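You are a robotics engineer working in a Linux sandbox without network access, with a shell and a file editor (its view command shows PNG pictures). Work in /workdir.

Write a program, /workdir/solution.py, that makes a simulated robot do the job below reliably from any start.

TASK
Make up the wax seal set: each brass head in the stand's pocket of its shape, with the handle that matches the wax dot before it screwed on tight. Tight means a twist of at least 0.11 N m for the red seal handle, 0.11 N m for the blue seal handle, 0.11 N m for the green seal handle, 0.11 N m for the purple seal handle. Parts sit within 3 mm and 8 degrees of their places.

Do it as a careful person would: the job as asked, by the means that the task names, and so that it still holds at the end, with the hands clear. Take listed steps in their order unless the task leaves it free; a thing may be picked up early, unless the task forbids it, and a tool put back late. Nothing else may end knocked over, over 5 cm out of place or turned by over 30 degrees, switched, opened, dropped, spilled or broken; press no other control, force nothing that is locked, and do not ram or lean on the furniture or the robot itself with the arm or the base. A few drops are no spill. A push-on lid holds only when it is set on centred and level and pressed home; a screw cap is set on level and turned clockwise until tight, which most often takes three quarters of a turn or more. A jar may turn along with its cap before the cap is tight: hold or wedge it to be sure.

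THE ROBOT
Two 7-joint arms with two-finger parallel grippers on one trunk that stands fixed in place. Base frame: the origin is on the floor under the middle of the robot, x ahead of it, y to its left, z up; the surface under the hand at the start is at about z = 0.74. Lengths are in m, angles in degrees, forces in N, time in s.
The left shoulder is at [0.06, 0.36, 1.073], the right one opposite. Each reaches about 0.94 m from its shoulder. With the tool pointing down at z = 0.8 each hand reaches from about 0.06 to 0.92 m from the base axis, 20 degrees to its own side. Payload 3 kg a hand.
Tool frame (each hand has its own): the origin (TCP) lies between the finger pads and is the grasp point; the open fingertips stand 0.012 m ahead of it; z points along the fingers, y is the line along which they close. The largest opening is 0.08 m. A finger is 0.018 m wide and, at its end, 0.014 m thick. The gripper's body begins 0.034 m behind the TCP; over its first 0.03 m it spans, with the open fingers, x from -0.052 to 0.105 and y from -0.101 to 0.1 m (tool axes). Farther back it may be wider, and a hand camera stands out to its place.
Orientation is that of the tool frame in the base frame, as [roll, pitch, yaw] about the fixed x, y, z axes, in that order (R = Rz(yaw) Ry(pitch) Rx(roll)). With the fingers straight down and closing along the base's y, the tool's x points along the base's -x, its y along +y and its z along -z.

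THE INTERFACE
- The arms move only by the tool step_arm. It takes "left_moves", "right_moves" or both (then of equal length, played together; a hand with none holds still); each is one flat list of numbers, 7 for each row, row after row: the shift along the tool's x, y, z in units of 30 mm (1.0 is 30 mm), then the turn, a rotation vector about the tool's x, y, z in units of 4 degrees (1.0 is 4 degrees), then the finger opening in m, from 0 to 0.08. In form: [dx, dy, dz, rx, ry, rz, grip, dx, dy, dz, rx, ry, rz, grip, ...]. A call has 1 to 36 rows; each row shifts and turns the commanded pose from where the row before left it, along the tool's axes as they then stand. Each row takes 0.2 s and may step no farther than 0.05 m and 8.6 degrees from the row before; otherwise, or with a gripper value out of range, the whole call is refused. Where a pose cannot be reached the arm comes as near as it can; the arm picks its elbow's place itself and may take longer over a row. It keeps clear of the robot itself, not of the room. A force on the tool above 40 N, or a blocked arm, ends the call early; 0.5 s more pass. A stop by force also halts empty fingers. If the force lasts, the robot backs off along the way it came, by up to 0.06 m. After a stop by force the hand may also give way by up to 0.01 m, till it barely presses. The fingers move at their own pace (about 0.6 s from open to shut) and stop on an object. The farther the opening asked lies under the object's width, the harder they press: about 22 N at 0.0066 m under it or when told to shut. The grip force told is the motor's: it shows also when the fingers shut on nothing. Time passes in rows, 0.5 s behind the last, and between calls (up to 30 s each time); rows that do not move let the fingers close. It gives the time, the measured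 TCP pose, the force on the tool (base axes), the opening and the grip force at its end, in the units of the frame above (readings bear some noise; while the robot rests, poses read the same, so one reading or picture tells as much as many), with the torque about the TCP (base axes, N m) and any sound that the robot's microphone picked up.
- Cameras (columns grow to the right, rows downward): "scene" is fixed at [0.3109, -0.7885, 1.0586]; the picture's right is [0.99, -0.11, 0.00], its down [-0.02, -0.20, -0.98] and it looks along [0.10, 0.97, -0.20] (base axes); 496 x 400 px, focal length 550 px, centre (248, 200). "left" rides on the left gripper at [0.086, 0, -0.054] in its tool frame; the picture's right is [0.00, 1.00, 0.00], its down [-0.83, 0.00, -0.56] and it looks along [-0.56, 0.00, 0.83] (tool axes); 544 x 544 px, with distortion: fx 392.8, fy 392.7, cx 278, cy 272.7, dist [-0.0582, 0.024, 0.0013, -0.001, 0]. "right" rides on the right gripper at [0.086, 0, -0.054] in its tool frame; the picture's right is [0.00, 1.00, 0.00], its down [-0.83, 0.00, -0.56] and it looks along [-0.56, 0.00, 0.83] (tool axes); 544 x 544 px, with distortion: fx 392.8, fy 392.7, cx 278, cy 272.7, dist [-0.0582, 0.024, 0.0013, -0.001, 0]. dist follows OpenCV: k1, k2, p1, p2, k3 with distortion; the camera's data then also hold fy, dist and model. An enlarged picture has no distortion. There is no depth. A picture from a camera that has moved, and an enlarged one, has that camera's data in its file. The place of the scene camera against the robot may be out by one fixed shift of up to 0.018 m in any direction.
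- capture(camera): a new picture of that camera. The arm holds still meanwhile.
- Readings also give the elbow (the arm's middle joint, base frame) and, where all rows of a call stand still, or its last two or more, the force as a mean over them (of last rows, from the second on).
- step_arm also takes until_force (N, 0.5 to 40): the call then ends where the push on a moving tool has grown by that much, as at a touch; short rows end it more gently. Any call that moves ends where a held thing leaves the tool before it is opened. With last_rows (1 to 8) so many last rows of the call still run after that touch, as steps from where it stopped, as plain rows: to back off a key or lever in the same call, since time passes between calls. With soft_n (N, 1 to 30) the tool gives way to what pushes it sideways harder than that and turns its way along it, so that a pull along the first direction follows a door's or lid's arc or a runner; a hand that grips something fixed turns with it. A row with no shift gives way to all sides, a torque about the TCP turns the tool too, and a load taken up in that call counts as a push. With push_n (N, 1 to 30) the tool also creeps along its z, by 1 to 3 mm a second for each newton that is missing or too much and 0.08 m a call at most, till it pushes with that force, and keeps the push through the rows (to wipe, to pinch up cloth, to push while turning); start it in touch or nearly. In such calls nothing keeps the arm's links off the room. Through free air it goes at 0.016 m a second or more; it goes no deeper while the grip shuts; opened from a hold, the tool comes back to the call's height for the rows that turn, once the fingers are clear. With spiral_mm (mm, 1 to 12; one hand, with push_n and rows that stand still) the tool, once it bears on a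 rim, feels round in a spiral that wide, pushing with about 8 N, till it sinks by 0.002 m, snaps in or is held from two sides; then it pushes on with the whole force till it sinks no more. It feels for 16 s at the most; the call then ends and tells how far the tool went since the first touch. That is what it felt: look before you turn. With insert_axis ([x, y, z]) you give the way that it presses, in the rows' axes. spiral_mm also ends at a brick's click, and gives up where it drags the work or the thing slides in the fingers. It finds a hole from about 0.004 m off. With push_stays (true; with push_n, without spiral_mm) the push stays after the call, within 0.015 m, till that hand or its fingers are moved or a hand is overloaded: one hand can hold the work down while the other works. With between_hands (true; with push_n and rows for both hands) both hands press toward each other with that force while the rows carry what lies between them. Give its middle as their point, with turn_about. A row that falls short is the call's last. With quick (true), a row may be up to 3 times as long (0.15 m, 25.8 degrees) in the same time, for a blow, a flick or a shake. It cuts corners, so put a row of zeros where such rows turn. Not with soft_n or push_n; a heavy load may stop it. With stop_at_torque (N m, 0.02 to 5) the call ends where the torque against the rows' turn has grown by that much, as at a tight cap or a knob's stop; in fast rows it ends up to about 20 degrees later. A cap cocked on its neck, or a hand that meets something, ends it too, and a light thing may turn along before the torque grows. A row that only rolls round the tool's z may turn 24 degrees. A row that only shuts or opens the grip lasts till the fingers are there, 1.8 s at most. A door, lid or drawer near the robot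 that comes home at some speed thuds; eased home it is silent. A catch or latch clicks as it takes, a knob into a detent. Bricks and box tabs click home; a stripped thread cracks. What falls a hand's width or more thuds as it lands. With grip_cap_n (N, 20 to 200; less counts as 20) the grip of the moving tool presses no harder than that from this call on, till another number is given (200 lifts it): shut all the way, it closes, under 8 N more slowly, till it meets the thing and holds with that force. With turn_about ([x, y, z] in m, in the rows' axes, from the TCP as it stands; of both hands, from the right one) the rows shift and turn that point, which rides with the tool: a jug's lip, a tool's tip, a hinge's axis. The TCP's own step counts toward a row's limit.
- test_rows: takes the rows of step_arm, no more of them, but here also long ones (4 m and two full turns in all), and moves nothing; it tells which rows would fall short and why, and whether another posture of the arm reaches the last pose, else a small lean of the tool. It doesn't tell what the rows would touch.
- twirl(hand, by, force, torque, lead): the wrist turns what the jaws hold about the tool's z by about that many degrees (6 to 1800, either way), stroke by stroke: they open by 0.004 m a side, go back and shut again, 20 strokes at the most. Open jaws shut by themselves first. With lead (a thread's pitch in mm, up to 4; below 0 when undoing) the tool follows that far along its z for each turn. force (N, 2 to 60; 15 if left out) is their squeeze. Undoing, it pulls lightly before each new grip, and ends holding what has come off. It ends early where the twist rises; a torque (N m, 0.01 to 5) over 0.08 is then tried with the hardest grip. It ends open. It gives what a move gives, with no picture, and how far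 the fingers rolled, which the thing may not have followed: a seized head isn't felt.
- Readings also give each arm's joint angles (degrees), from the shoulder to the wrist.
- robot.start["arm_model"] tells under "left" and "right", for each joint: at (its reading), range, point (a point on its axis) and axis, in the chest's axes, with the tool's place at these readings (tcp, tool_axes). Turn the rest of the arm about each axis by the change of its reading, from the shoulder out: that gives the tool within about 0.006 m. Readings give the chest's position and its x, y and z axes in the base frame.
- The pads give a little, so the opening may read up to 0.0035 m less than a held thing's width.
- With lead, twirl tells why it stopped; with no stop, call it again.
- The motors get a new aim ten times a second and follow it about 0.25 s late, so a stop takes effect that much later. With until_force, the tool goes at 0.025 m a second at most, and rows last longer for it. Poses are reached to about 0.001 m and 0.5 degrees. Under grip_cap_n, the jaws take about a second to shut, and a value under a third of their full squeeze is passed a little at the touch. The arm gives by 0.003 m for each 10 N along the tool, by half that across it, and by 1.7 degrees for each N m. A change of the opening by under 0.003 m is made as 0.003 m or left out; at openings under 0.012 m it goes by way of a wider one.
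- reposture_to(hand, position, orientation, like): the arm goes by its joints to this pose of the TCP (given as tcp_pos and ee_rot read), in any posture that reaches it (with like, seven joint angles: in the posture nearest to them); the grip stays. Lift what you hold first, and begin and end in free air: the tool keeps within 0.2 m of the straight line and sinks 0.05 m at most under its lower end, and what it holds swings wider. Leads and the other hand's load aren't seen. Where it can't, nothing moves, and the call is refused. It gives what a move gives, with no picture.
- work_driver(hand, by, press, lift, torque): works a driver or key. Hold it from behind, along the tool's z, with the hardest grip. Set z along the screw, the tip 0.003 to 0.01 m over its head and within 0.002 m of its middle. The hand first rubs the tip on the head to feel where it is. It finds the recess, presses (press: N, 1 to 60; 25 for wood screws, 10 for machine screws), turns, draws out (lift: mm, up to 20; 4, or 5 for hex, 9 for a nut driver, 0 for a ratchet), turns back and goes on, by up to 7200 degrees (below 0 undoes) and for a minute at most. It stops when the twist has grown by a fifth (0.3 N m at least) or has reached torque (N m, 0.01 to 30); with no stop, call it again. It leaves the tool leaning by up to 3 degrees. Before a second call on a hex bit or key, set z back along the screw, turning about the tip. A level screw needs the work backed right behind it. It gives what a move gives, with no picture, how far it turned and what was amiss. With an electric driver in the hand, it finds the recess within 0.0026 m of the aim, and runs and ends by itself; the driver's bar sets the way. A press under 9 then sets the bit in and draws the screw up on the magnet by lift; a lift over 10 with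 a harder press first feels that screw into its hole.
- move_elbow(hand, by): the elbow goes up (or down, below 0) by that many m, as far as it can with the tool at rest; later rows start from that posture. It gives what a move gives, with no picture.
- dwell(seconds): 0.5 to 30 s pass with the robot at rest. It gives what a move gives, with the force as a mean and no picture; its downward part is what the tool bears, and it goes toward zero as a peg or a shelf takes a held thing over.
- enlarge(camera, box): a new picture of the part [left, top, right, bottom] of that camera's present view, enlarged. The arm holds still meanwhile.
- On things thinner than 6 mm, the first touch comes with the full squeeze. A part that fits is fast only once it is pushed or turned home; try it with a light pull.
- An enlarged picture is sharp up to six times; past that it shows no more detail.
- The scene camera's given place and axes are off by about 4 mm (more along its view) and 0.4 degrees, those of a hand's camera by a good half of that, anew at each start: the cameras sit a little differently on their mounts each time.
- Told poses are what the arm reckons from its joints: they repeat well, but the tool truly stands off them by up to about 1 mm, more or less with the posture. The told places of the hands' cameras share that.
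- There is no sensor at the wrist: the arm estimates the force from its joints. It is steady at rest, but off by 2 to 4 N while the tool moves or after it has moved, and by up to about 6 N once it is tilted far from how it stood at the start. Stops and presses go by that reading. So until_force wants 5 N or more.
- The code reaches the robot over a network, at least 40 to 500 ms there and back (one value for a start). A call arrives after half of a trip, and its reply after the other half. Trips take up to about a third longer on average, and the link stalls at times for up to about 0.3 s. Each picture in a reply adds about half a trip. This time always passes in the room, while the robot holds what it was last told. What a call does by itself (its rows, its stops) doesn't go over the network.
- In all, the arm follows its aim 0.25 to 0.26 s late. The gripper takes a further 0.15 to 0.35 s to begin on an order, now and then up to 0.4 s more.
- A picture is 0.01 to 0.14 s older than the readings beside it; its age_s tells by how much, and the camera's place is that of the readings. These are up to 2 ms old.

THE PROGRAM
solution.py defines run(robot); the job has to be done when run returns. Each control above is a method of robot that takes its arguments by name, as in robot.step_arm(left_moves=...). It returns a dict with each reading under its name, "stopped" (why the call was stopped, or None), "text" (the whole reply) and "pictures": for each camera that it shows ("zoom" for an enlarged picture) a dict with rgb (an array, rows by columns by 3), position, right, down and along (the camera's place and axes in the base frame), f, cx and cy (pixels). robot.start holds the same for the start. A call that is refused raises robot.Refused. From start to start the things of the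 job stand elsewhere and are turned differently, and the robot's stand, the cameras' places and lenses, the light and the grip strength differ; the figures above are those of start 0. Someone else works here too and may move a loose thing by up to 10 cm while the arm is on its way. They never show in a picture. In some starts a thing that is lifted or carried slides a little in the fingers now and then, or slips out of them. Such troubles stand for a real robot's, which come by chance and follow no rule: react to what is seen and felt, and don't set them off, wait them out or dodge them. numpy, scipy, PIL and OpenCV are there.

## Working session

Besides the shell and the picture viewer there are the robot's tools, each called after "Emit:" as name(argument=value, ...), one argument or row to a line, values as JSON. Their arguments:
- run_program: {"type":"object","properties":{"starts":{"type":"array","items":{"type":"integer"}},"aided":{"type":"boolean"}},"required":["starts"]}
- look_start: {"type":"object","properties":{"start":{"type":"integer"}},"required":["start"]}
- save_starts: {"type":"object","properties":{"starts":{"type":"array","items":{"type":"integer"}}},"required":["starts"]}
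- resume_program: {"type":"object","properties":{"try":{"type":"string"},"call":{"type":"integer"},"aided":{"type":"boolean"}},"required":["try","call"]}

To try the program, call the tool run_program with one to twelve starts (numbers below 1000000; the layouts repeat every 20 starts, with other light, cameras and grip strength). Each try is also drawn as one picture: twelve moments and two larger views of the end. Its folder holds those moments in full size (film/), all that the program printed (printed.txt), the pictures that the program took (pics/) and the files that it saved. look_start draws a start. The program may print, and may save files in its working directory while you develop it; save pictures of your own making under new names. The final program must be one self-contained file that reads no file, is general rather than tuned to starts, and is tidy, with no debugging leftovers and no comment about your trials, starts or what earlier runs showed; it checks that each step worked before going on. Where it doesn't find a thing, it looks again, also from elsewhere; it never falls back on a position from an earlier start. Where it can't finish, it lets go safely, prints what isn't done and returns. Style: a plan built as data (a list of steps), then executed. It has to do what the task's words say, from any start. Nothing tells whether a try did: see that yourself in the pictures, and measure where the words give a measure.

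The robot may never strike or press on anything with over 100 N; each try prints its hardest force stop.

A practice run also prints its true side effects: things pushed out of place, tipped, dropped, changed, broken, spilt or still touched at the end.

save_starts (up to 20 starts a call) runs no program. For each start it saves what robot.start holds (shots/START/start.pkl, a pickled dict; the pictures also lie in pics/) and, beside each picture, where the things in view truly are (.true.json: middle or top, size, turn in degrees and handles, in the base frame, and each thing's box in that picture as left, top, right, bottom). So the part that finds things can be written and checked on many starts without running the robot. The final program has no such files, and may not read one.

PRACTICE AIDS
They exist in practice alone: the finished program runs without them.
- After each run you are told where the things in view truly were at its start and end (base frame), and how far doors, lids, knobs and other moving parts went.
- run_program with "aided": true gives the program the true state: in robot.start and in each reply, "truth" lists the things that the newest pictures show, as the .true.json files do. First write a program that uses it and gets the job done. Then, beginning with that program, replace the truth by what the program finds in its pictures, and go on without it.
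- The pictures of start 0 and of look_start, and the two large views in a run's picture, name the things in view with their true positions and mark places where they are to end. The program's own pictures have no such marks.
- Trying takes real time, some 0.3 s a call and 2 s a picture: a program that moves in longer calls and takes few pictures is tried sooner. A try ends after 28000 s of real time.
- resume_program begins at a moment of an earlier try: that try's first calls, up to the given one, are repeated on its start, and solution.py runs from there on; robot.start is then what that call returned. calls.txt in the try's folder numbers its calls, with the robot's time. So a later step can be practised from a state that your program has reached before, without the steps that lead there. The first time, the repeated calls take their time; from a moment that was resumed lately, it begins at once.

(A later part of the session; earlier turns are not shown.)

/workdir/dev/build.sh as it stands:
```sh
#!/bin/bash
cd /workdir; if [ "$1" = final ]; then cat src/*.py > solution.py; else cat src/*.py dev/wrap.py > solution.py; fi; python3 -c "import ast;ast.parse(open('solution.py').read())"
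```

```bash
cd /workdir && cat src/e_bench.py src/f_moves.py
```

```text
# ---------------------------------------------------------------- what is where

SURVEYS = ((520, 0, 1.), (620, 25, 0.8), (450, -25, 0.6))   # the camera's x and yaw, and how strictly colours are taken
SAFE_HEIGHT, CLUTTER_TOP, FARTHEST = 1000, 772, 880
SURE = 0.7                                                  # the share of an outline that has to be found


def raised(pose, height):
    return shift(z=max(height - pose[2, 3], 0)) @ pose


class Bench:
    """What is known of the table, how to find out more, and where a hand may go."""

    def __init__(self, robot):
        readings = dict(robot.start)
        self.arms = [Arm(robot, hand, readings) for hand in ('right', 'left')]
        self.mat, self.stand, self.holder = Thing('mat', None), Thing('stand', StandSolid()), Thing('holder', PEG_HOLDER)
        self.heads = {shape: Part(f'{shape} head', head_solid(shape), 'brass', SYMMETRY[shape], HEAD_HOLD,
                                  POCKETS[shape], leeway=2.8) for shape in SHAPES}
        self.handles = {colour: Part(f'{colour} handle', handle_solid(colour), colour, 0, HANDLE_HOLD,
                                     shift(z=THREAD_TOP), leeway=6, travel=7) for colour in COLOURS}
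        self.parts = [*self.handles.values(), *self.heads.values()]
        self.dots = []
        self.retries, self.chance = 0, np.random.default_rng(0)

    def known(self, *but):
        things = [self.stand, self.holder, *self.parts, *self.dots]
        return [thing for thing in things if thing.pose is not None and thing not in but]

    def cloud(self, *but):
        """Points on all known things but these and what rides on them."""
        things = [thing for thing in self.known(*but) if thing.on is None or thing.on not in but]
        return np.vstack([np.zeros((1, 3))] + [carry(thing.pose, thing.solid.skin) for thing in things])

    def off_mat(self, points):
        return (abs(carry(inv(self.mat.pose), points)[..., :2]) - MAT_SIZE / 2).max(-1)

    def headroom(self, pose, opening):
        """How far the fingers are over the mat or the table, and the rest of the hand over any clutter too."""
        fingers, body = (carry(pose, np.vstack([box(*corners.T) for corners in boxes]))
                         for boxes in (finger_boxes(opening), BODY_BOXES))
        return min((fingers[:, 2] - np.where(self.off_mat(fingers) < 4, MAT, TABLE)).min(),
                   (body[:, 2] - np.where(self.off_mat(body) < 35, MAT + 3, CLUTTER_TOP)).min())

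    def is_clear(self, poses, opening, margin, cloud, load=None):
        """Whether the hand, and its load, keep the margin from the cloud of points at all these poses."""
        if self.mat.pose is not None and any(self.headroom(pose, opening) < 1 for pose in poses):
            return False
        boxes = finger_boxes(opening) + BODY_BOXES
        if load is not None:
            points = carry(load.local, load.solid.points)
            across = norm(points[:, :2], axis=1).max()
            boxes = boxes + [[(-across, -across, points[:, 2].min()), (across, across, points[:, 2].max())]]
        boxes = np.array(boxes) + np.array([[-margin], [margin]])
        for pose in poses:
            points = carry(inv(pose), cloud)
            points = points[((points > boxes[:, 0].min(0)) & (points < boxes[:, 1].max(0))).all(1)][:, None]
            if ((points > boxes[:, 0]) & (points < boxes[:, 1])).all(2).any():
                return False
        return True

    def load(self, arm):
        return next((part for part in self.parts if part.on is arm), None)

    def is_parked(self, arm):
        return norm(arm.pose[:3, 3] - arm.rest[:3, 3]) < 50

    def make_way(self, arm):
        for other in self.arms:
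            if other is not arm and not self.is_parked(other):
                self.take_route(other, other.rest)

    def travel(self, arm, goal):
        self.make_way(arm)
        self.take_route(arm, goal)

    def take_route(self, arm, goal):
        """Goes to the goal by the lowest way that is clear."""
        load, start = self.load(arm), arm.pose
        cloud = self.cloud(load)
        if load is None:
            arm.grip = 80.
        for height in [*np.arange(min(start[2, 3], goal[2, 3]), SAFE_HEIGHT, 15), SAFE_HEIGHT]:
            up, over = raised(start, height), raised(goal, height)
            if self.is_clear(arm.path(up, [over], 12, 6), arm.grip, 10, cloud, load):
                break
        arm.go(up, up, over, over, goal, goal, goal, step=45 if load is None else 25)

    def look_from(self, arm, viewpoint, *target):
        viewpoint, cloud = arm.within_reach(viewpoint), self.cloud()
        while viewpoint[2, 3] < SAFE_HEIGHT and not self.is_clear([viewpoint], 80, 15, cloud):
            viewpoint = shift(z=15) @ viewpoint
        self.travel(arm, viewpoint)
        return arm.look(*target)

    def nearest_arm(self, point):
        """The arm to use at a point; the one at work is preferred as long as it has no need to stretch."""
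        def effort(arm):
            return max(arm.stretch(tool_pose(point, 0)), 620) + 20 * self.is_parked(arm)
        return min(self.arms, key=effort)

    def survey(self, x, yaw):
        """Pictures of the whole table from above."""
        return [self.look_from(arm, tool_pose((x, y, 1150), yaw, 26, arm.camera_in_tool[:3, 3]))
                for arm in sorted(self.arms, key=self.is_parked) for y in ((-80, -300) if arm.side > 0 else (140, 360))]

    def measure_stand(self, arm, guess):
        """Looks at the stand from all sides, which also shows how the hand's camera sits. Returns the views."""
        middle = guess[:3, 3]
        views = [self.look_from(arm, tool_pose(middle, arm.heading(middle) + yaw * arm.side, lean, place))
                 for yaw, lean, place in ((-75, 0, (-60, 0, 170)), (0, 22, (-50, 0, 150)),
                                          (85, 0, (-60, 0, 170)), (180, 25, (-50, 0, 150)))]
        mount = arm.mount
        self.stand.put(guess)
        pose, share = fit(self.stand.solid, views, guess, (6, 6, 0.7, 4, 4, 4), self.known(self.stand, *self.dots),
                          slide=12, calibrate=True)
        if share < 0.7:
            arm.mount = mount
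            self.stand.lose()
            return []
        self.note_stand(pose)
        return views

    def note_stand(self, pose):
        """The stand lies flat on the mat, unless it hangs over the edge so far that it tips."""
        flat = shift(*pose[:2, 3], MAT + STAND_SIZE[2]) @ turn(z=bearing(pose[:3, 0]))
        self.stand.put(flat if tilt(pose) < 1.2 and abs(pose[2, 3] - flat[2, 3]) < 2 else pose)

    def read_dots(self, views):
        """Gives each head the handle whose colour its wax dot has."""
        tints = []
        for dot in DOTS.values():
            points = carry(self.stand.pose, dot + layer(ngon(12, 4), 0))
            colours = np.vstack([view.sample(view.project(points)[None])[0][unhidden(view, points, ())] for view in views])
            tints.append([np.median(tint(colours, colour)) for colour in COLOURS])
        for shape, i in zip(DOTS, linear_sum_assignment(tints, maximize=True)[1]):
            self.heads[shape].home = self.stand
            self.handles[COLOURS[i]].home = self.heads[shape]
            self.dots.append(Thing('wax dot', DOT, COLOURS[i]).put(self.stand.pose @ shift(*DOTS[shape]), self.stand))

    def inspect(self, part, place, yaw, radius):
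        """Looks at a place from two sides, and notes which part of this kind lies there, if any. One that lies
        well off the place gets a second, closer look."""
        arm = self.nearest_arm(place)
        views = [self.look_from(arm, tool_pose(place, arm.heading(place) + yaw + side, 0, (-30, 0, max(915 - place[2], 130))),
                                place, part.radius + radius) for side in (-50, 50)]
        alike = [other for other in self.parts if other.kind == part.kind and not other.at_home] or [part]
        share, found, pose = recognise(alike, views, place, self.known())
        if share < SURE:
            return
        middle = found.put(pose).middle
        if norm((middle - place)[:2]) > 25 and radius > 20:
            found.lose()
            self.inspect(found, middle, yaw, 20)
        found.note(pose if found.pose is None else found.pose)
        self.note_holder()

    def note_holder(self):
        """Two handles on opposite pegs tell where the holder is."""
        feet = [handle.pose[:3, 3] for handle in self.handles.values() if handle.pose is not None and handle.pose[2, 3] == HOLDER]
        for a, b in combinations(feet, 2):
            if abs(norm(a - b) - norm(PEGS[0] - PEGS[2])) < 2.5:
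                self.holder.put(shift(*(a + b) / 2) @ turn(z=bearing(a - b) + 45))

    def places_to_inspect(self, part, views, strictness):
        z, others = MAT + 13 if part.symmetry else HOLDER + 44, self.known(self.stand, self.holder)
        points = [patch.point for view in views for patch in patches_of(view, part.kind, z, others, strictness)
                  if patch.point[0] < FARTHEST and patch.area > 250]
        groups = []
        for point in points:
            group = next((group for group in groups if norm(group[0] - point) < 25), None)
            groups.append([point]) if group is None else group.append(point)
        places = [np.median(group, axis=0) for group in groups]
        return sorted(places, key=lambda place: (max(self.off_mat(place), 30), place[1]))

    def lost(self):
        return [part for part in self.parts if part.local is None]

    def search(self, wanted):
        """Finds whatever is lost: first where it was last seen, then all over the table, from more and more sides."""
        if self.stand.pose is not None:
            for part in self.lost():
                if part.local is None and part.last_seen is not None:
                    self.inspect(part, carry(part.last_seen, part.solid.bounds.mean(0)), 0, 45)
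        for x, yaw, strictness in SURVEYS:
            if all(thing.pose is not None for thing in (self.stand, *wanted)):
                return
            views = self.survey(x, yaw)
            if self.stand.pose is None or not self.dots:
                self.mat.put(find_mat(views))
                guess, close_views = find_stand(views), []
                for arm in sorted(self.arms, key=self.is_parked):
                    close_views += self.measure_stand(arm, guess)
                    if self.stand.pose is None:
                        break
                if self.stand.pose is None:
                    continue
                if not self.dots:
                    self.read_dots(close_views)
            for kind in dict.fromkeys(part.kind for part in self.lost()):
                alike = [part for part in self.lost() if part.kind == kind]
                for place in self.places_to_inspect(alike[0], views, strictness)[:8]:
                    if any(part.local is None for part in alike):
                        self.inspect(alike[0], place, 2 * yaw, 25)
        for thing in (self.stand, *wanted):
            if thing.pose is None:
                raise Setback(f'the {thing.name} is nowhere to be seen')

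    def doubt(self, thing):
        """A thing is not where it was; nor, perhaps, is anything else that lies loose."""
        for part in self.parts:
            if part.on is None and part.kind != 'brass' and thing.kind in COLOURS:
                part.lose()
        thing.lose()
        raise Setback(f'the {thing.name} is not where it was')

    def measure(self, part, views):
        """Measures a part again where it lies. Returns whether it is there."""
        before, seated = part.pose, part.at_home
        pose, share = fit(part.solid, views, before, (2, 2, 0.4, 0.4, 0.4, 3), self.known(part), slide=5)
        part.note(pose)
        there = share > 0.62 and norm((pose - before)[:3, 3]) < 4 and part.at_home == seated
        if not there:
            part.note(before)
        return there

    def check(self, part, views):
        if not self.measure(part, views):
            self.doubt(part)

    def check_stand(self, views):
        """Measures the stand again, together with the heads in it. It can tip only over a near edge of the mat."""
        things = [self.stand] + [head for head in self.heads.values() if head.on is self.stand]
        on_mat = carry(inv(self.mat.pose), self.stand.middle)[:2]
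        about_y, about_x = abs(on_mat) > MAT_SIZE / 2 - 20
        give = np.array([0, 0, max(about_x, about_y), about_x, about_y, 0])
        spread = np.array([2, 2, 0.25, 0.12, 0.12, 2])
        pose, share = follow(Thing('stand', Assembly(things)).put(self.stand.pose), views, self.known(*things, *self.dots),
                             self.mat.pose @ shift(*on_mat), spread + 0.1 * give, spread + give)
        if share < 0.6:
            self.doubt(self.stand)
        self.note_stand(pose)

    def check_load(self, arm, part, views):
        """Measures a part in the fingers. It can slide down between them, or swivel about their line."""
        pose, share = follow(part, views, self.known(part), arm.pose,
                             (0.3, 0.5, 2, 0.2, 0.4, 1.5), (1, 0.5, 4, 0.2, 5, 3), offsets=range(0, 21, 5))
        if share < 0.65:
            raise Setback(f'the {part.name} has shifted in the fingers')
        part.put(pose, arm)


# ---------------------------------------------------------------- choosing how to move a part

# A grasp's pose is the tool's in the part's frame; a move's seat is the part's pose at the end in the support's frame.
Grasp = namedtuple('Grasp', 'pose opening cost')
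Move = namedtuple('Move', 'part arm grasp support seat cost')
APPROACH, HOVER, LONGEST_STRETCH, MOST_TURNS = 50, 40, 790, 9


def strain(arm, pose):
    """How awkward a pose is for an arm (infinite: out of its range)."""
    stretch, roll = arm.stretch(pose), abs(arm.split(pose)[0])
    if stretch > LONGEST_STRETCH or roll > 145:
        return np.inf
    backwards = max(-pose[:3, 2] @ unit((pose[:3, 3] - arm.shoulder) * [1, 1, 0]), 0)
    return (max(stretch - 680, 0) / 40) ** 2 + (roll / 100) ** 2 + 8 * backwards ** 2 + 6 * abs(pose[2, 1])


def grasps_along(part, higher=0):
    height, opening = part.hold.along
    return [Grasp(shift(z=height + higher) @ turn(z=spin) @ DOWN, opening, 0.) for spin in range(0, 360, 15)]


def tilt_in_hand(grasp, lean):
    return tilt(DOWN @ turn(y=lean) @ inv(grasp))


class Planner:
    """Finds the next move of a part: to its place if a hand can do that in one go, else upright on the mat, else
    out of its corner to where it can be stood up. A head that already has its handle is taken by that."""

    def __init__(self, bench, part):
        self.riders = [handle for handle in bench.handles.values() if handle.home is part and handle.at_home]
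        for handle in self.riders:
            handle.note(handle.pose)
        self.bench, self.part, self.cloud, self.verdicts = bench, part, bench.cloud(part), {}

    def choose(self):
        pose, along = self.part.pose, grasps_along(self.part)
        for handle in self.riders:
            along = [grasp._replace(pose=handle.local @ grasp.pose) for grasp in grasps_along(handle)]
        along = [grasp for grasp in along if tilt(pose) < 50 and self.fits(pose @ grasp.pose, grasp.opening)]
        move = self.first(self.moves_home(along)) or self.first(self.moves_aside(along + self.grasps_to_stand(pose)))
        if move is None:
            moves = self.moves_aside(self.grasps_across(pose, self.part.hold.across, (0, -20, 20, -45, 45, 90)))
            move = self.first(filter(self.leads_on, moves)) or self.first(moves)
        return move

    def fits(self, pose, opening):
        """Whether the hand can get to this pose and away again without touching anything."""
        way = [pose @ shift(z=-back) for back in (0, 12, 25, APPROACH)] + [shift(z=up) @ pose for up in (15, HOVER)]
        return self.bench.is_clear(way, opening, 1.5, self.cloud)

    def works(self, arm, pose, opening):
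        key = arm, pose.round(1).tobytes()
        if key not in self.verdicts:
            self.verdicts[key] = self.fits(pose, opening)
            if self.verdicts[key]:
                self.bench.make_way(arm)
                self.verdicts[key] = arm.reaches(pose @ shift(z=-APPROACH), pose, shift(z=HOVER) @ pose)
        return self.verdicts[key]

    def first(self, moves):
        for move in moves:
            poses = [self.part.pose] * (self.part.on is not move.arm) + [move.support.pose @ move.seat]
            if all(self.works(move.arm, pose @ move.grasp.pose, move.grasp.opening) for pose in poses):
                return move
        return None

    def ranked(self, moves):
        """The cheapest first. After setbacks the order is shuffled a little, so that they are not simply repeated."""
        bench = self.bench
        return sorted((move for move in moves if move.cost < np.inf), key=lambda move: (
            move.cost + 0.5 * bench.is_parked(move.arm) + min(bench.retries, 2) * bench.chance.random()))

    def standing_lean(self, grasp):
        """The lean of the tool from which the part, let go, will stand; None if there is none."""
        axis = inv(grasp)[:3, 2]
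        lean = np.clip(np.degrees(np.arctan2(axis[0], -axis[2])), *self.part.hold.leans)
        return lean if tilt_in_hand(grasp, lean) < self.part.hold.slack and grasp[2, 3] > self.part.hold.across[0] - 9 else None

    def grasps_across(self, pose, heights, skews, suits=lambda grasp: True):
        """The grasps that fit round the part at this pose with the fingers closing level, each as deep as it can be."""
        grasps = []
        for height, flip, skew, lean in product(heights, (0, 180), skews, range(-30, 51, 10)):
            for lift in range(0, 9, 2):
                take = tool_pose(carry(pose, (0, 0, height)) + lift * UP, bearing(pose[:3, 2]) + flip + skew, lean)
                skin = carry(inv(take) @ pose, self.part.solid.skin)
                opening = 2 * abs(skin[abs(skin[:, 0]) < 13, 1]).max() + 8
                if opening <= 80 and suits(inv(pose) @ take) and self.fits(take, opening):
                    grasps.append(Grasp(inv(pose) @ take, opening, heights.index(height) + lift / 4 + abs(skew) / 5))
                    break
        return grasps

    def grasps_to_stand(self, pose):
        return self.grasps_across(pose, self.part.hold.across[:1], (0,), lambda grasp: self.standing_lean(grasp) is not None)

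    def leads_on(self, move):
        pose = move.support.pose @ move.seat
        return any(strain(arm, pose @ grasp.pose) < 3 for grasp in self.grasps_to_stand(pose) for arm in self.bench.arms)

    def moves_home(self, grasps):
        part, moves = self.part, []
        for arm, grasp in product(self.bench.arms, grasps):
            take = part.pose @ grasp.pose
            for spin in range(0, 360, 360 // (part.symmetry or 24)) if strain(arm, take) < np.inf else ():
                seat = part.seat @ turn(z=spin)
                put = part.home.pose @ seat @ grasp.pose
                view = 1.5 * (put[:3, 0] @ self.bench.stand.pose[:3, 0]) ** 2
                turning = abs(arm.split(put)[1] - arm.split(take)[1]) / 200
                moves.append(Move(part, arm, grasp, part.home, seat, strain(arm, take) + strain(arm, put) + view + turning))
        return self.ranked(moves)

    @cached_property
    def spots(self):
        """Free places on the mat with their costs: best with room round them, near the part and in reach of both hands."""
        own = np.stack(np.meshgrid(*[np.arange(45 - half, half - 44, 24) for half in MAT_SIZE / 2]), -1).reshape(-1, 2)
        points = carry(self.bench.mat.pose, layer(own, 0))
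        room = cKDTree(self.cloud[:, :2]).query(points[:, :2])[0]
        stretch = np.max([norm((points - arm.shoulder)[:, :2], axis=1) for arm in self.bench.arms], axis=0)
        costs = np.maximum(75 - room, 0) / 15 + np.clip(stretch - 690, 0, 100) / 25 + norm(points - self.part.middle, axis=1) / 300
        spots = []
        for i in np.argsort(costs):
            if room[i] > self.part.radius + 6 and len(spots) < 14 and all(norm(points[i] - spot) > 60 for spot, _ in spots):
                spots.append((points[i], costs[i]))
        return spots

    def moves_aside(self, grasps):
        """Moves that put the part on the mat: upright where the grasp allows it, else lying flat."""
        part, mat, moves = self.part, self.bench.mat, []
        for arm in [part.on] if part.on in self.bench.arms else self.bench.arms:
            options = []
            for grasp in grasps:
                lean = self.standing_lean(grasp.pose)
                if lean is None:
                    lean = min(range(-30, 51, 10), key=lambda lean: abs(tilt_in_hand(grasp.pose, lean) - 88))
                left = min(tilt_in_hand(grasp.pose, lean) / part.hold.slack, 1)
                options.append((grasp.cost + strain(arm, part.pose @ grasp.pose) + 6 * left ** 2 + (lean / 60) ** 2, lean, grasp))
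            options = sorted((option for option in options if option[0] < np.inf), key=lambda option: option[0])[:4]
            for (cost, lean, grasp), (spot, extra), yaw in product(options, self.spots, range(0, 360, 20)):
                put = tool_pose(spot, yaw, lean, carry(inv(grasp.pose), part.solid.bounds.mean(0)))
                put = shift(z=MAT - carry(put @ inv(grasp.pose), part.solid.points)[:, 2].min()) @ put
                put = shift(z=np.clip(1.5 - self.bench.headroom(put, grasp.opening), 0, 4)) @ put
                moves.append(Move(part, arm, grasp, mat, inv(mat.pose) @ put @ inv(grasp.pose), cost + extra + strain(arm, put)))
        return self.ranked(moves)


# ---------------------------------------------------------------- handling the parts

def let_go(arm, opening):
    arm.set_grip(min(opening, 80))
    arm.go(arm.pose @ shift(z=-15), step=4)
    arm.go(arm.pose @ shift(z=15 - APPROACH), step=15)
    arm.set_grip(80)


def reach_round(arm, part, grasp, tolerance):
    arm.set_grip(grasp.opening)
    take = part.pose @ grasp.pose
    if not arm.ease(take, -take[:3, 2], tolerance):
        raise Setback(f'the fingers met something on their way to the {part.name}')


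def pick(bench, move):
    """Takes a last look at the part, grips it and lifts it."""
    part, arm, grasp = move.part, move.arm, move.grasp
    bench.travel(arm, part.pose @ grasp.pose @ shift(z=-APPROACH))
    bench.check(part, [arm.look(part.middle, part.radius + 15)])
    reach_round(arm, part, grasp, 0.6)
    arm.set_grip(0)
    part.put(part.pose, arm).tight = False
    if not 3 < arm.opening < grasp.opening - 4:
        raise Setback(f'the fingers did not close on the {part.name}')
    arm.go(shift(z=HOVER) @ arm.pose, step=7)


def set_down(bench, move, true_up=False):
    """Puts the part on the mat. With true_up, it is first measured in the fingers so that it lands square."""
    part, arm, seat = move.part, move.arm, bench.mat.pose @ move.seat
    goal = seat @ move.grasp.pose
    bench.travel(arm, shift(z=HOVER) @ goal)
    if true_up:
        bench.check_load(arm, part, [arm.look(), arm.look(part.middle, part.radius + 25)])
        if bench.is_clear([seat @ inv(part.local)], move.grasp.opening, 0, bench.cloud(part)):
            goal = seat @ inv(part.local)
    if arm.feel(shift(z=10) @ goal, step=5):
        arm.feel(goal, step=2)
    part.lose()
    let_go(arm, move.grasp.opening + 8)


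def line_up(bench, move):
    """With the part held over its place, measures both. Returns the tool's pose with the part seated."""
    part, arm, support = move.part, move.arm, move.support
    views = [arm.look(), arm.look((part.middle + (support.pose @ move.seat)[:3, 3]) / 2, part.radius + 25)]
    bench.check_load(arm, part, views)
    bench.check_stand(views)
    if support is not bench.stand:
        bench.check(support, views)
    goal = support.pose @ move.seat @ inv(part.local)
    if not bench.is_clear([goal], move.grasp.opening, 0, bench.cloud(part)):
        raise Setback(f'the {part.name} has turned in the fingers')
    return goal


def lower(bench, move, aside):
    """Lowers the part into its place, aiming aside along the tool's x. Returns how far short of it the part stopped."""
    arm, goal, up = move.arm, line_up(bench, move) @ shift(x=aside), move.support.pose[:3, 2]
    clear = 2 + (POCKET_DEPTH if move.support is bench.stand else 1.5)
    if arm.ease(shift(*up * clear) @ goal, up, 0.3, move.part.local[:3, 3]):
        arm.feel(shift(*up * ((goal - arm.pose)[:3, 3] @ up - 0.2)) @ arm.pose, step=2, force=7)
    return (arm.pose - goal)[:3, 3] @ up


def set_in_place(bench, move):
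    """Carries the part over its place and lowers it. A head that meets the rim of its pocket is lifted for a new
    try; a handle is not, as its thread takes hold at the first touch."""
    part, arm, support = move.part, move.arm, move.support
    bench.travel(arm, support.pose @ shift(z=HOVER) @ move.seat @ inv(part.local))
    for aside in 0, 0, 0.8, -0.8:
        short = lower(bench, move, aside)
        if support is not bench.stand or short < POCKET_DEPTH / 2:
            break
        arm.go(*[shift(z=HOVER - short) @ arm.pose] * 3, step=8)
    else:
        raise Setback(f'the {part.name} would not go into its pocket')
    part.note(shift(*-short * support.pose[:3, 2]) @ part.pose)
    let_go(arm, move.grasp.opening)
    if support is bench.stand:
        views = [arm.look(), arm.look(part.middle, part.radius + 15)]
        bench.check_stand(views)
        bench.check(part, views)
    else:
        thread_left(bench, arm, part)


def bring_home(bench, part):
    """Makes one move that brings the part to its place, or nearer to getting there."""
    bench.search([part, part.home])
    if part.at_home:
        return
    move = Planner(bench, part).choose()
    if move is None:
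        part.lose()
        raise Setback(f'no hand can get at the {part.name}')
    pick(bench, move)
    if move.support is bench.mat:
        set_down(bench, move, true_up=not part.symmetry and tilt(move.seat) < 10)
    else:
        set_in_place(bench, move)


def thread_left(bench, arm, handle):
    """Looks at a handle on its head from where the hand is. Returns the gap between the two."""
    views = [arm.look(), arm.look(handle.middle - 10 * UP, handle.radius + 25)]
    bench.check_stand(views)
    bench.measure(handle.home, views)
    pose, share = fit(handle.solid, views, handle.pose, (0.3, 0.3, 4, 0.5, 0.5, 0.1), bench.known(handle), slide=7)
    if share < 0.65:
        bench.doubt(handle)
    handle.note(pose)
    if not (handle.at_home and handle.home.at_home):
        raise Setback(f'the {handle.name} or its head has come out of place')
    return handle.local[2, 3] - COLLAR_TOP


def tighten(bench, handle):
    """Turns a handle until the twist is reached straight from a fresh grip. The pocket holds the head still."""
    bench.search([handle, handle.home])
    handle.note(handle.pose)
    arm = bench.nearest_arm(handle.middle)
    grasp = min(grasps_along(handle, higher=8), key=lambda grasp: (
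        (arm.split(handle.pose @ grasp.pose)[0] / 100) ** 2 + ((handle.pose @ grasp.pose)[:3, 0] @ bench.stand.pose[:3, 0]) ** 2))
    bench.travel(arm, handle.pose @ grasp.pose @ shift(z=-APPROACH))
    gap = max(thread_left(bench, arm, handle), 0)
    reach_round(arm, handle, grasp, 0.4)
    start, turns, firm = handle.pose, 0, False
    while turns < MOST_TURNS and not firm:
        if turns and not arm.feel(handle.pose @ grasp.pose):
            raise Setback(f'the fingers caught on the {handle.name}')
        rolled, reached = arm.twirl(2)
        turns, firm = turns + max(rolled, 0.5), reached and rolled < 0.25
        handle.put(start @ shift(z=-min(PITCH * turns, gap)), handle.home)
    let_go(arm, arm.grip)
    bench.travel(arm, handle.pose @ grasp.pose @ shift(z=-APPROACH))
    gap = thread_left(bench, arm, handle)
    handle.tight = firm and gap < 2 * PITCH
    if not handle.tight:
        raise Setback(f'the {handle.name} is not tight yet, {gap:.1f} mm of thread are left')


def recover(bench):
    """Puts down whatever a hand still holds, and takes the hands out of the way of the things."""
    for arm in bench.arms:
        part = bench.load(arm)
        if part is not None and arm.opening > 3:
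            with suppress(Setback):
                arm.go(shift(z=20) @ arm.pose, step=5)
                planner = Planner(bench, part)
                move = planner.first(planner.moves_aside([Grasp(inv(part.local), arm.opening + 8, 0.)]))
                if move is not None:
                    set_down(bench, move)
            if part.on is arm and arm.opening > 3:
                with suppress(Setback):
                    arm.feel(shift(z=TABLE - carry(part.pose, part.solid.points)[:, 2].min()) @ arm.pose, step=5)
        if part is not None:
            part.lose()
        if not bench.is_parked(arm):
            arm.set_grip(min(max(arm.grip, arm.opening + 12 * (arm.grip == 0)), 80))
            arm.move(arm.pose @ shift(z=-APPROACH * (arm.pose[2, 3] < 900)), step=8)
        if arm.cramped and arm.move(raised(arm.pose, SAFE_HEIGHT + 50)):
            arm.unwind()
```

```bash
cd /workdir && cat src/g_job.py
```

```text
# ---------------------------------------------------------------- the job

Step = namedtuple('Step', 'aim action part is_done needs')
TRIES = 12


def make_plan(bench):
    """The heads go in first, as handles would stand in the hand's way. Pockets far off the mat come last: the
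    weight in the others keeps the stand down. Of the handles, the nearest go first, so none has to go over another."""
    heads = sorted(bench.heads.values(), key=lambda head: bench.off_mat((bench.stand.pose @ head.seat)[:3, 3]))
    handles = sorted(bench.handles.values(), key=lambda handle: (
        np.inf if handle.pose is None else norm(handle.middle - bench.stand.middle)))
    seated = {head: Step(f'the {head.name} in its pocket', bring_home, head, is_in_place, None) for head in heads}
    plan = list(seated.values())
    for handle in handles:
        set_on = Step(f'the {handle.name} on the {handle.home.name}', bring_home, handle, is_in_place, seated[handle.home])
        plan += [set_on, Step(f'the {handle.name} tight', tighten, handle, is_tight, set_on)]
    return plan


def is_in_place(part):
    return part.at_home


def is_tight(part):
    return part.at_home and part.tight


def attempt(robot, bench, action, *arguments):
    """Returns whether the action went well. If not, the hands are freed and drawn back."""
    mishaps = Setback, robot.Refused, ValueError, cv2.error
    try:
        action(*arguments)
        return True
    except mishaps as mishap:
        print(f'Setback: {mishap}.')
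        with suppress(*mishaps):
            recover(bench)
        return False


def execute(robot, bench, plan):
    """Works on the first open step, again and again, until none is left. A step that has gone wrong twice lets the
    others of its stage go first."""
    tries, setbacks = dict.fromkeys(plan, 0), dict.fromkeys(plan, 0)
    while True:
        ready = [step for step in plan if not step.is_done(step.part) and tries[step] < TRIES
                 and (step.needs is None or step.needs.is_done(step.needs.part))]
        if not ready:
            return
        step = min(ready, key=lambda step: (step.needs is not None, setbacks[step] // 2))
        bench.retries = setbacks[step] + tries[step] // 4
        tries[step] += 1
        setbacks[step] += not attempt(robot, bench, step.action, bench, step.part)


def run(robot):
    bench = Bench(robot)
    for _ in range(3):
        if not bench.dots or bench.stand.pose is None:
            attempt(robot, bench, bench.search, bench.parts)
    if bench.dots and bench.stand.pose is not None:
        plan = make_plan(bench)
        execute(robot, bench, plan)
        undone = [step.aim for step in plan if not step.is_done(step.part)]
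    else:
        undone = ['all of it, as the stand was not found']
    for arm in bench.arms:
        attempt(robot, bench, bench.take_route, arm, arm.rest)
    print('Not done: ' + '; '.join(undone) + '.' if undone else 'The seal set is made up.')
```

```bash
cd /workdir && dev/build.sh && cat dev/wrap.py && ls
```

```text
# ---- development harness
import pickle as _pk, time as _tm, traceback as _tb
np.set_printoptions(precision=2,suppress=True,linewidth=200)
_TR=[];_ST={'R':None,'t':0}
def _p(*a):
    R=_ST['R'];_TR.append('%4d %4.0f '%(len(R.log)-1,_ST['t'])+' '.join(str(x) for x in a))
class Recorder:
    def __init__(s,robot):
        s._r=robot; s.start=robot.start; s.Refused=robot.Refused; s.log=[('start',{},robot.start)]; s.truth={}; s._see(robot.start)
    def _see(s,r):
        for t in r.get('truth') or []: s.truth[t['name'].replace(' seal','')]=t
        _ST['t']=r.get('time_s',_ST['t'])
    def __getattr__(s,n):
        def f(**k):
            try: r=getattr(s._r,n)(**k)
            except s.Refused as e:
                s.log.append((n,k,str(e))); _p('REFUSED',n,str(e)[:200]); raise
            s._see(r); q=dict(r); q['pictures']={c:{a:b for a,b in p.items() if a!='rgb'} for c,p in r['pictures'].items()}; s.log.append((n,k,q))
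            if r.get('stopped'): _p('STOP',str(r['stopped'])[:150])
            if n=='twirl': _p('twirl',round(k['by']),'->',r.get('fingers rolled'),r['text'].split('strokes')[-1].replace('\n',' '),r[k['hand']+'_contact_force'],r[k['hand']+'_opening'])
            if n=='test_rows' and 'short' in r['text']: _p('test',r['text'][:140])
            return r
        return f
def _err(t):
    T=_ST['R'].truth.get('wax stand' if t.name=='stand' else t.name)
    if T is None or t.pose is None: return ''
    sym=max(t.symmetry,1)
    return 'true-err %s yaw %.0f tilt %s'%((t.middle-np.array(T['centre'])*1e3).round(1),wrap((bearing(t.pose[:3,0])-T['yaw'])*sym)/sym if t.kind not in COLOURS else 0,T['tilt'])
_fit=fit;_SH=[0]
def fit(*a,**k):
    r=_fit(*a,**k);_SH[0]=r[1]
    if k.get('calibrate'): _p('calib %.2f'%r[1],to_six(a[1][0].arm.mount),to_six(r[0]))
    return r
_follow=follow
def follow(t,views,others,frame,*a,**k):
    pose,share=_follow(t,views,others,frame,*a,**k);F=shift(*t.middle) if t.name=='stand' else frame
    _p('  follow',t.name,'held' if t.name!='stand' else '','%.2f'%share,to_six(inv(F)@pose@inv(t.pose)@F),_err(Thing(t.name,t.solid,t.kind,t.symmetry).put(pose)));return pose,share
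_ck=Bench.measure
def _c(s,t,v):
    P=t.pose;F=shift(*t.middle)
    try: return _ck(s,t,v)
    finally: _p('  check',t.name,'%.2f'%_SH[0],t.pose is not None and to_six(inv(F)@t.pose@inv(P)@F),_err(t),'home' if t.at_home else '')
Bench.measure=_c
_rec=recognise
def recognise(things,views,place,others):
    s,t,p=_rec(things,views,place,others)
    _p('inspect',place.round(),'%.2f'%s,t and (t.name,'tilt %.1f z %.1f'%(tilt(p),p[2,3]),_err(Thing(t.name,t.solid,t.kind,t.symmetry).put(p))));return s,t,p
_cm=Planner.choose
def _choose(s):
    t0=_tm.process_time();m=_cm(s);p=s.part
    if m is None: return None
    a=m.arm;k=p.pose@m.grasp.pose;u=m.support.pose@m.seat@m.grasp.pose
    _p('MOVE',p.name,a.hand,'->',m.support.name,'take',k[:3,3].round(),'roll %.0f lean %.0f s %.0f'%(a.split(k)[0],180-tilt(k),a.stretch(k)),'put',u[:3,3].round(),'roll %.0f lean %.0f s %.0f'%(a.split(u)[0],180-tilt(u),a.stretch(u)),'rest %.0f g %.1f op %.0f'%(tilt(m.support.pose@m.seat),m.grasp.cost,m.grasp.opening),'cpu %.1f'%(_tm.process_time()-t0));return m
Planner.choose=_choose
_ease=Arm.ease
def _e(s,goal,back,tol,tip=(0,0,0)):
    n=len(_ST['R'].log);r=_ease(s,goal,back,tol,tip);_p('  ease',len(_ST['R'].log)-n,to_six(shift(*np.negative(tip))@inv(goal)@s.pose@shift(*tip)));_ST['goal']=goal;return r
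Arm.ease=_e
_lg=let_go
def let_go(arm,o):
    _p('  let go',to_six(inv(_ST['goal'])@arm.pose),'F',arm.read('contact_force'),'op %.1f'%arm.opening);_lg(arm,o)
_tl=thread_left
def thread_left(b,a,h):
    g=_tl(b,a,h);_p('  gap %.2f share %.2f'%(g,_SH[0]),to_six(h.local),'head',to_six(inv(h.home.seat)@h.home.local),_err(h));return g
_print=print
class _Enough(Exception): pass
_LIMIT=9
def print(*a):
    _p(*a);_print(*[str(x)[:110] for x in a]);_ST['n']=_ST.get('n',0)+1
    if _ST['n']>_LIMIT and a[0].startswith('Setback'): raise _Enough()
_run=run
def run(robot):
    R=_ST['R']=Recorder(robot);_TR.clear()
    try: _run(R)
    except _Enough: pass
    except Exception: _TR.append(_tb.format_exc());raise
    finally:
        _print('t',_ST['t'],'calls',len(R.log))
        if not _ST.get('offline'): _pk.dump(R.log,open('log.pkl','wb'));open('trace.txt','w').write('\n'.join(_TR)+'\n')
dev
pics
runs
shots
show.py
solution.py
src
start0
v
```

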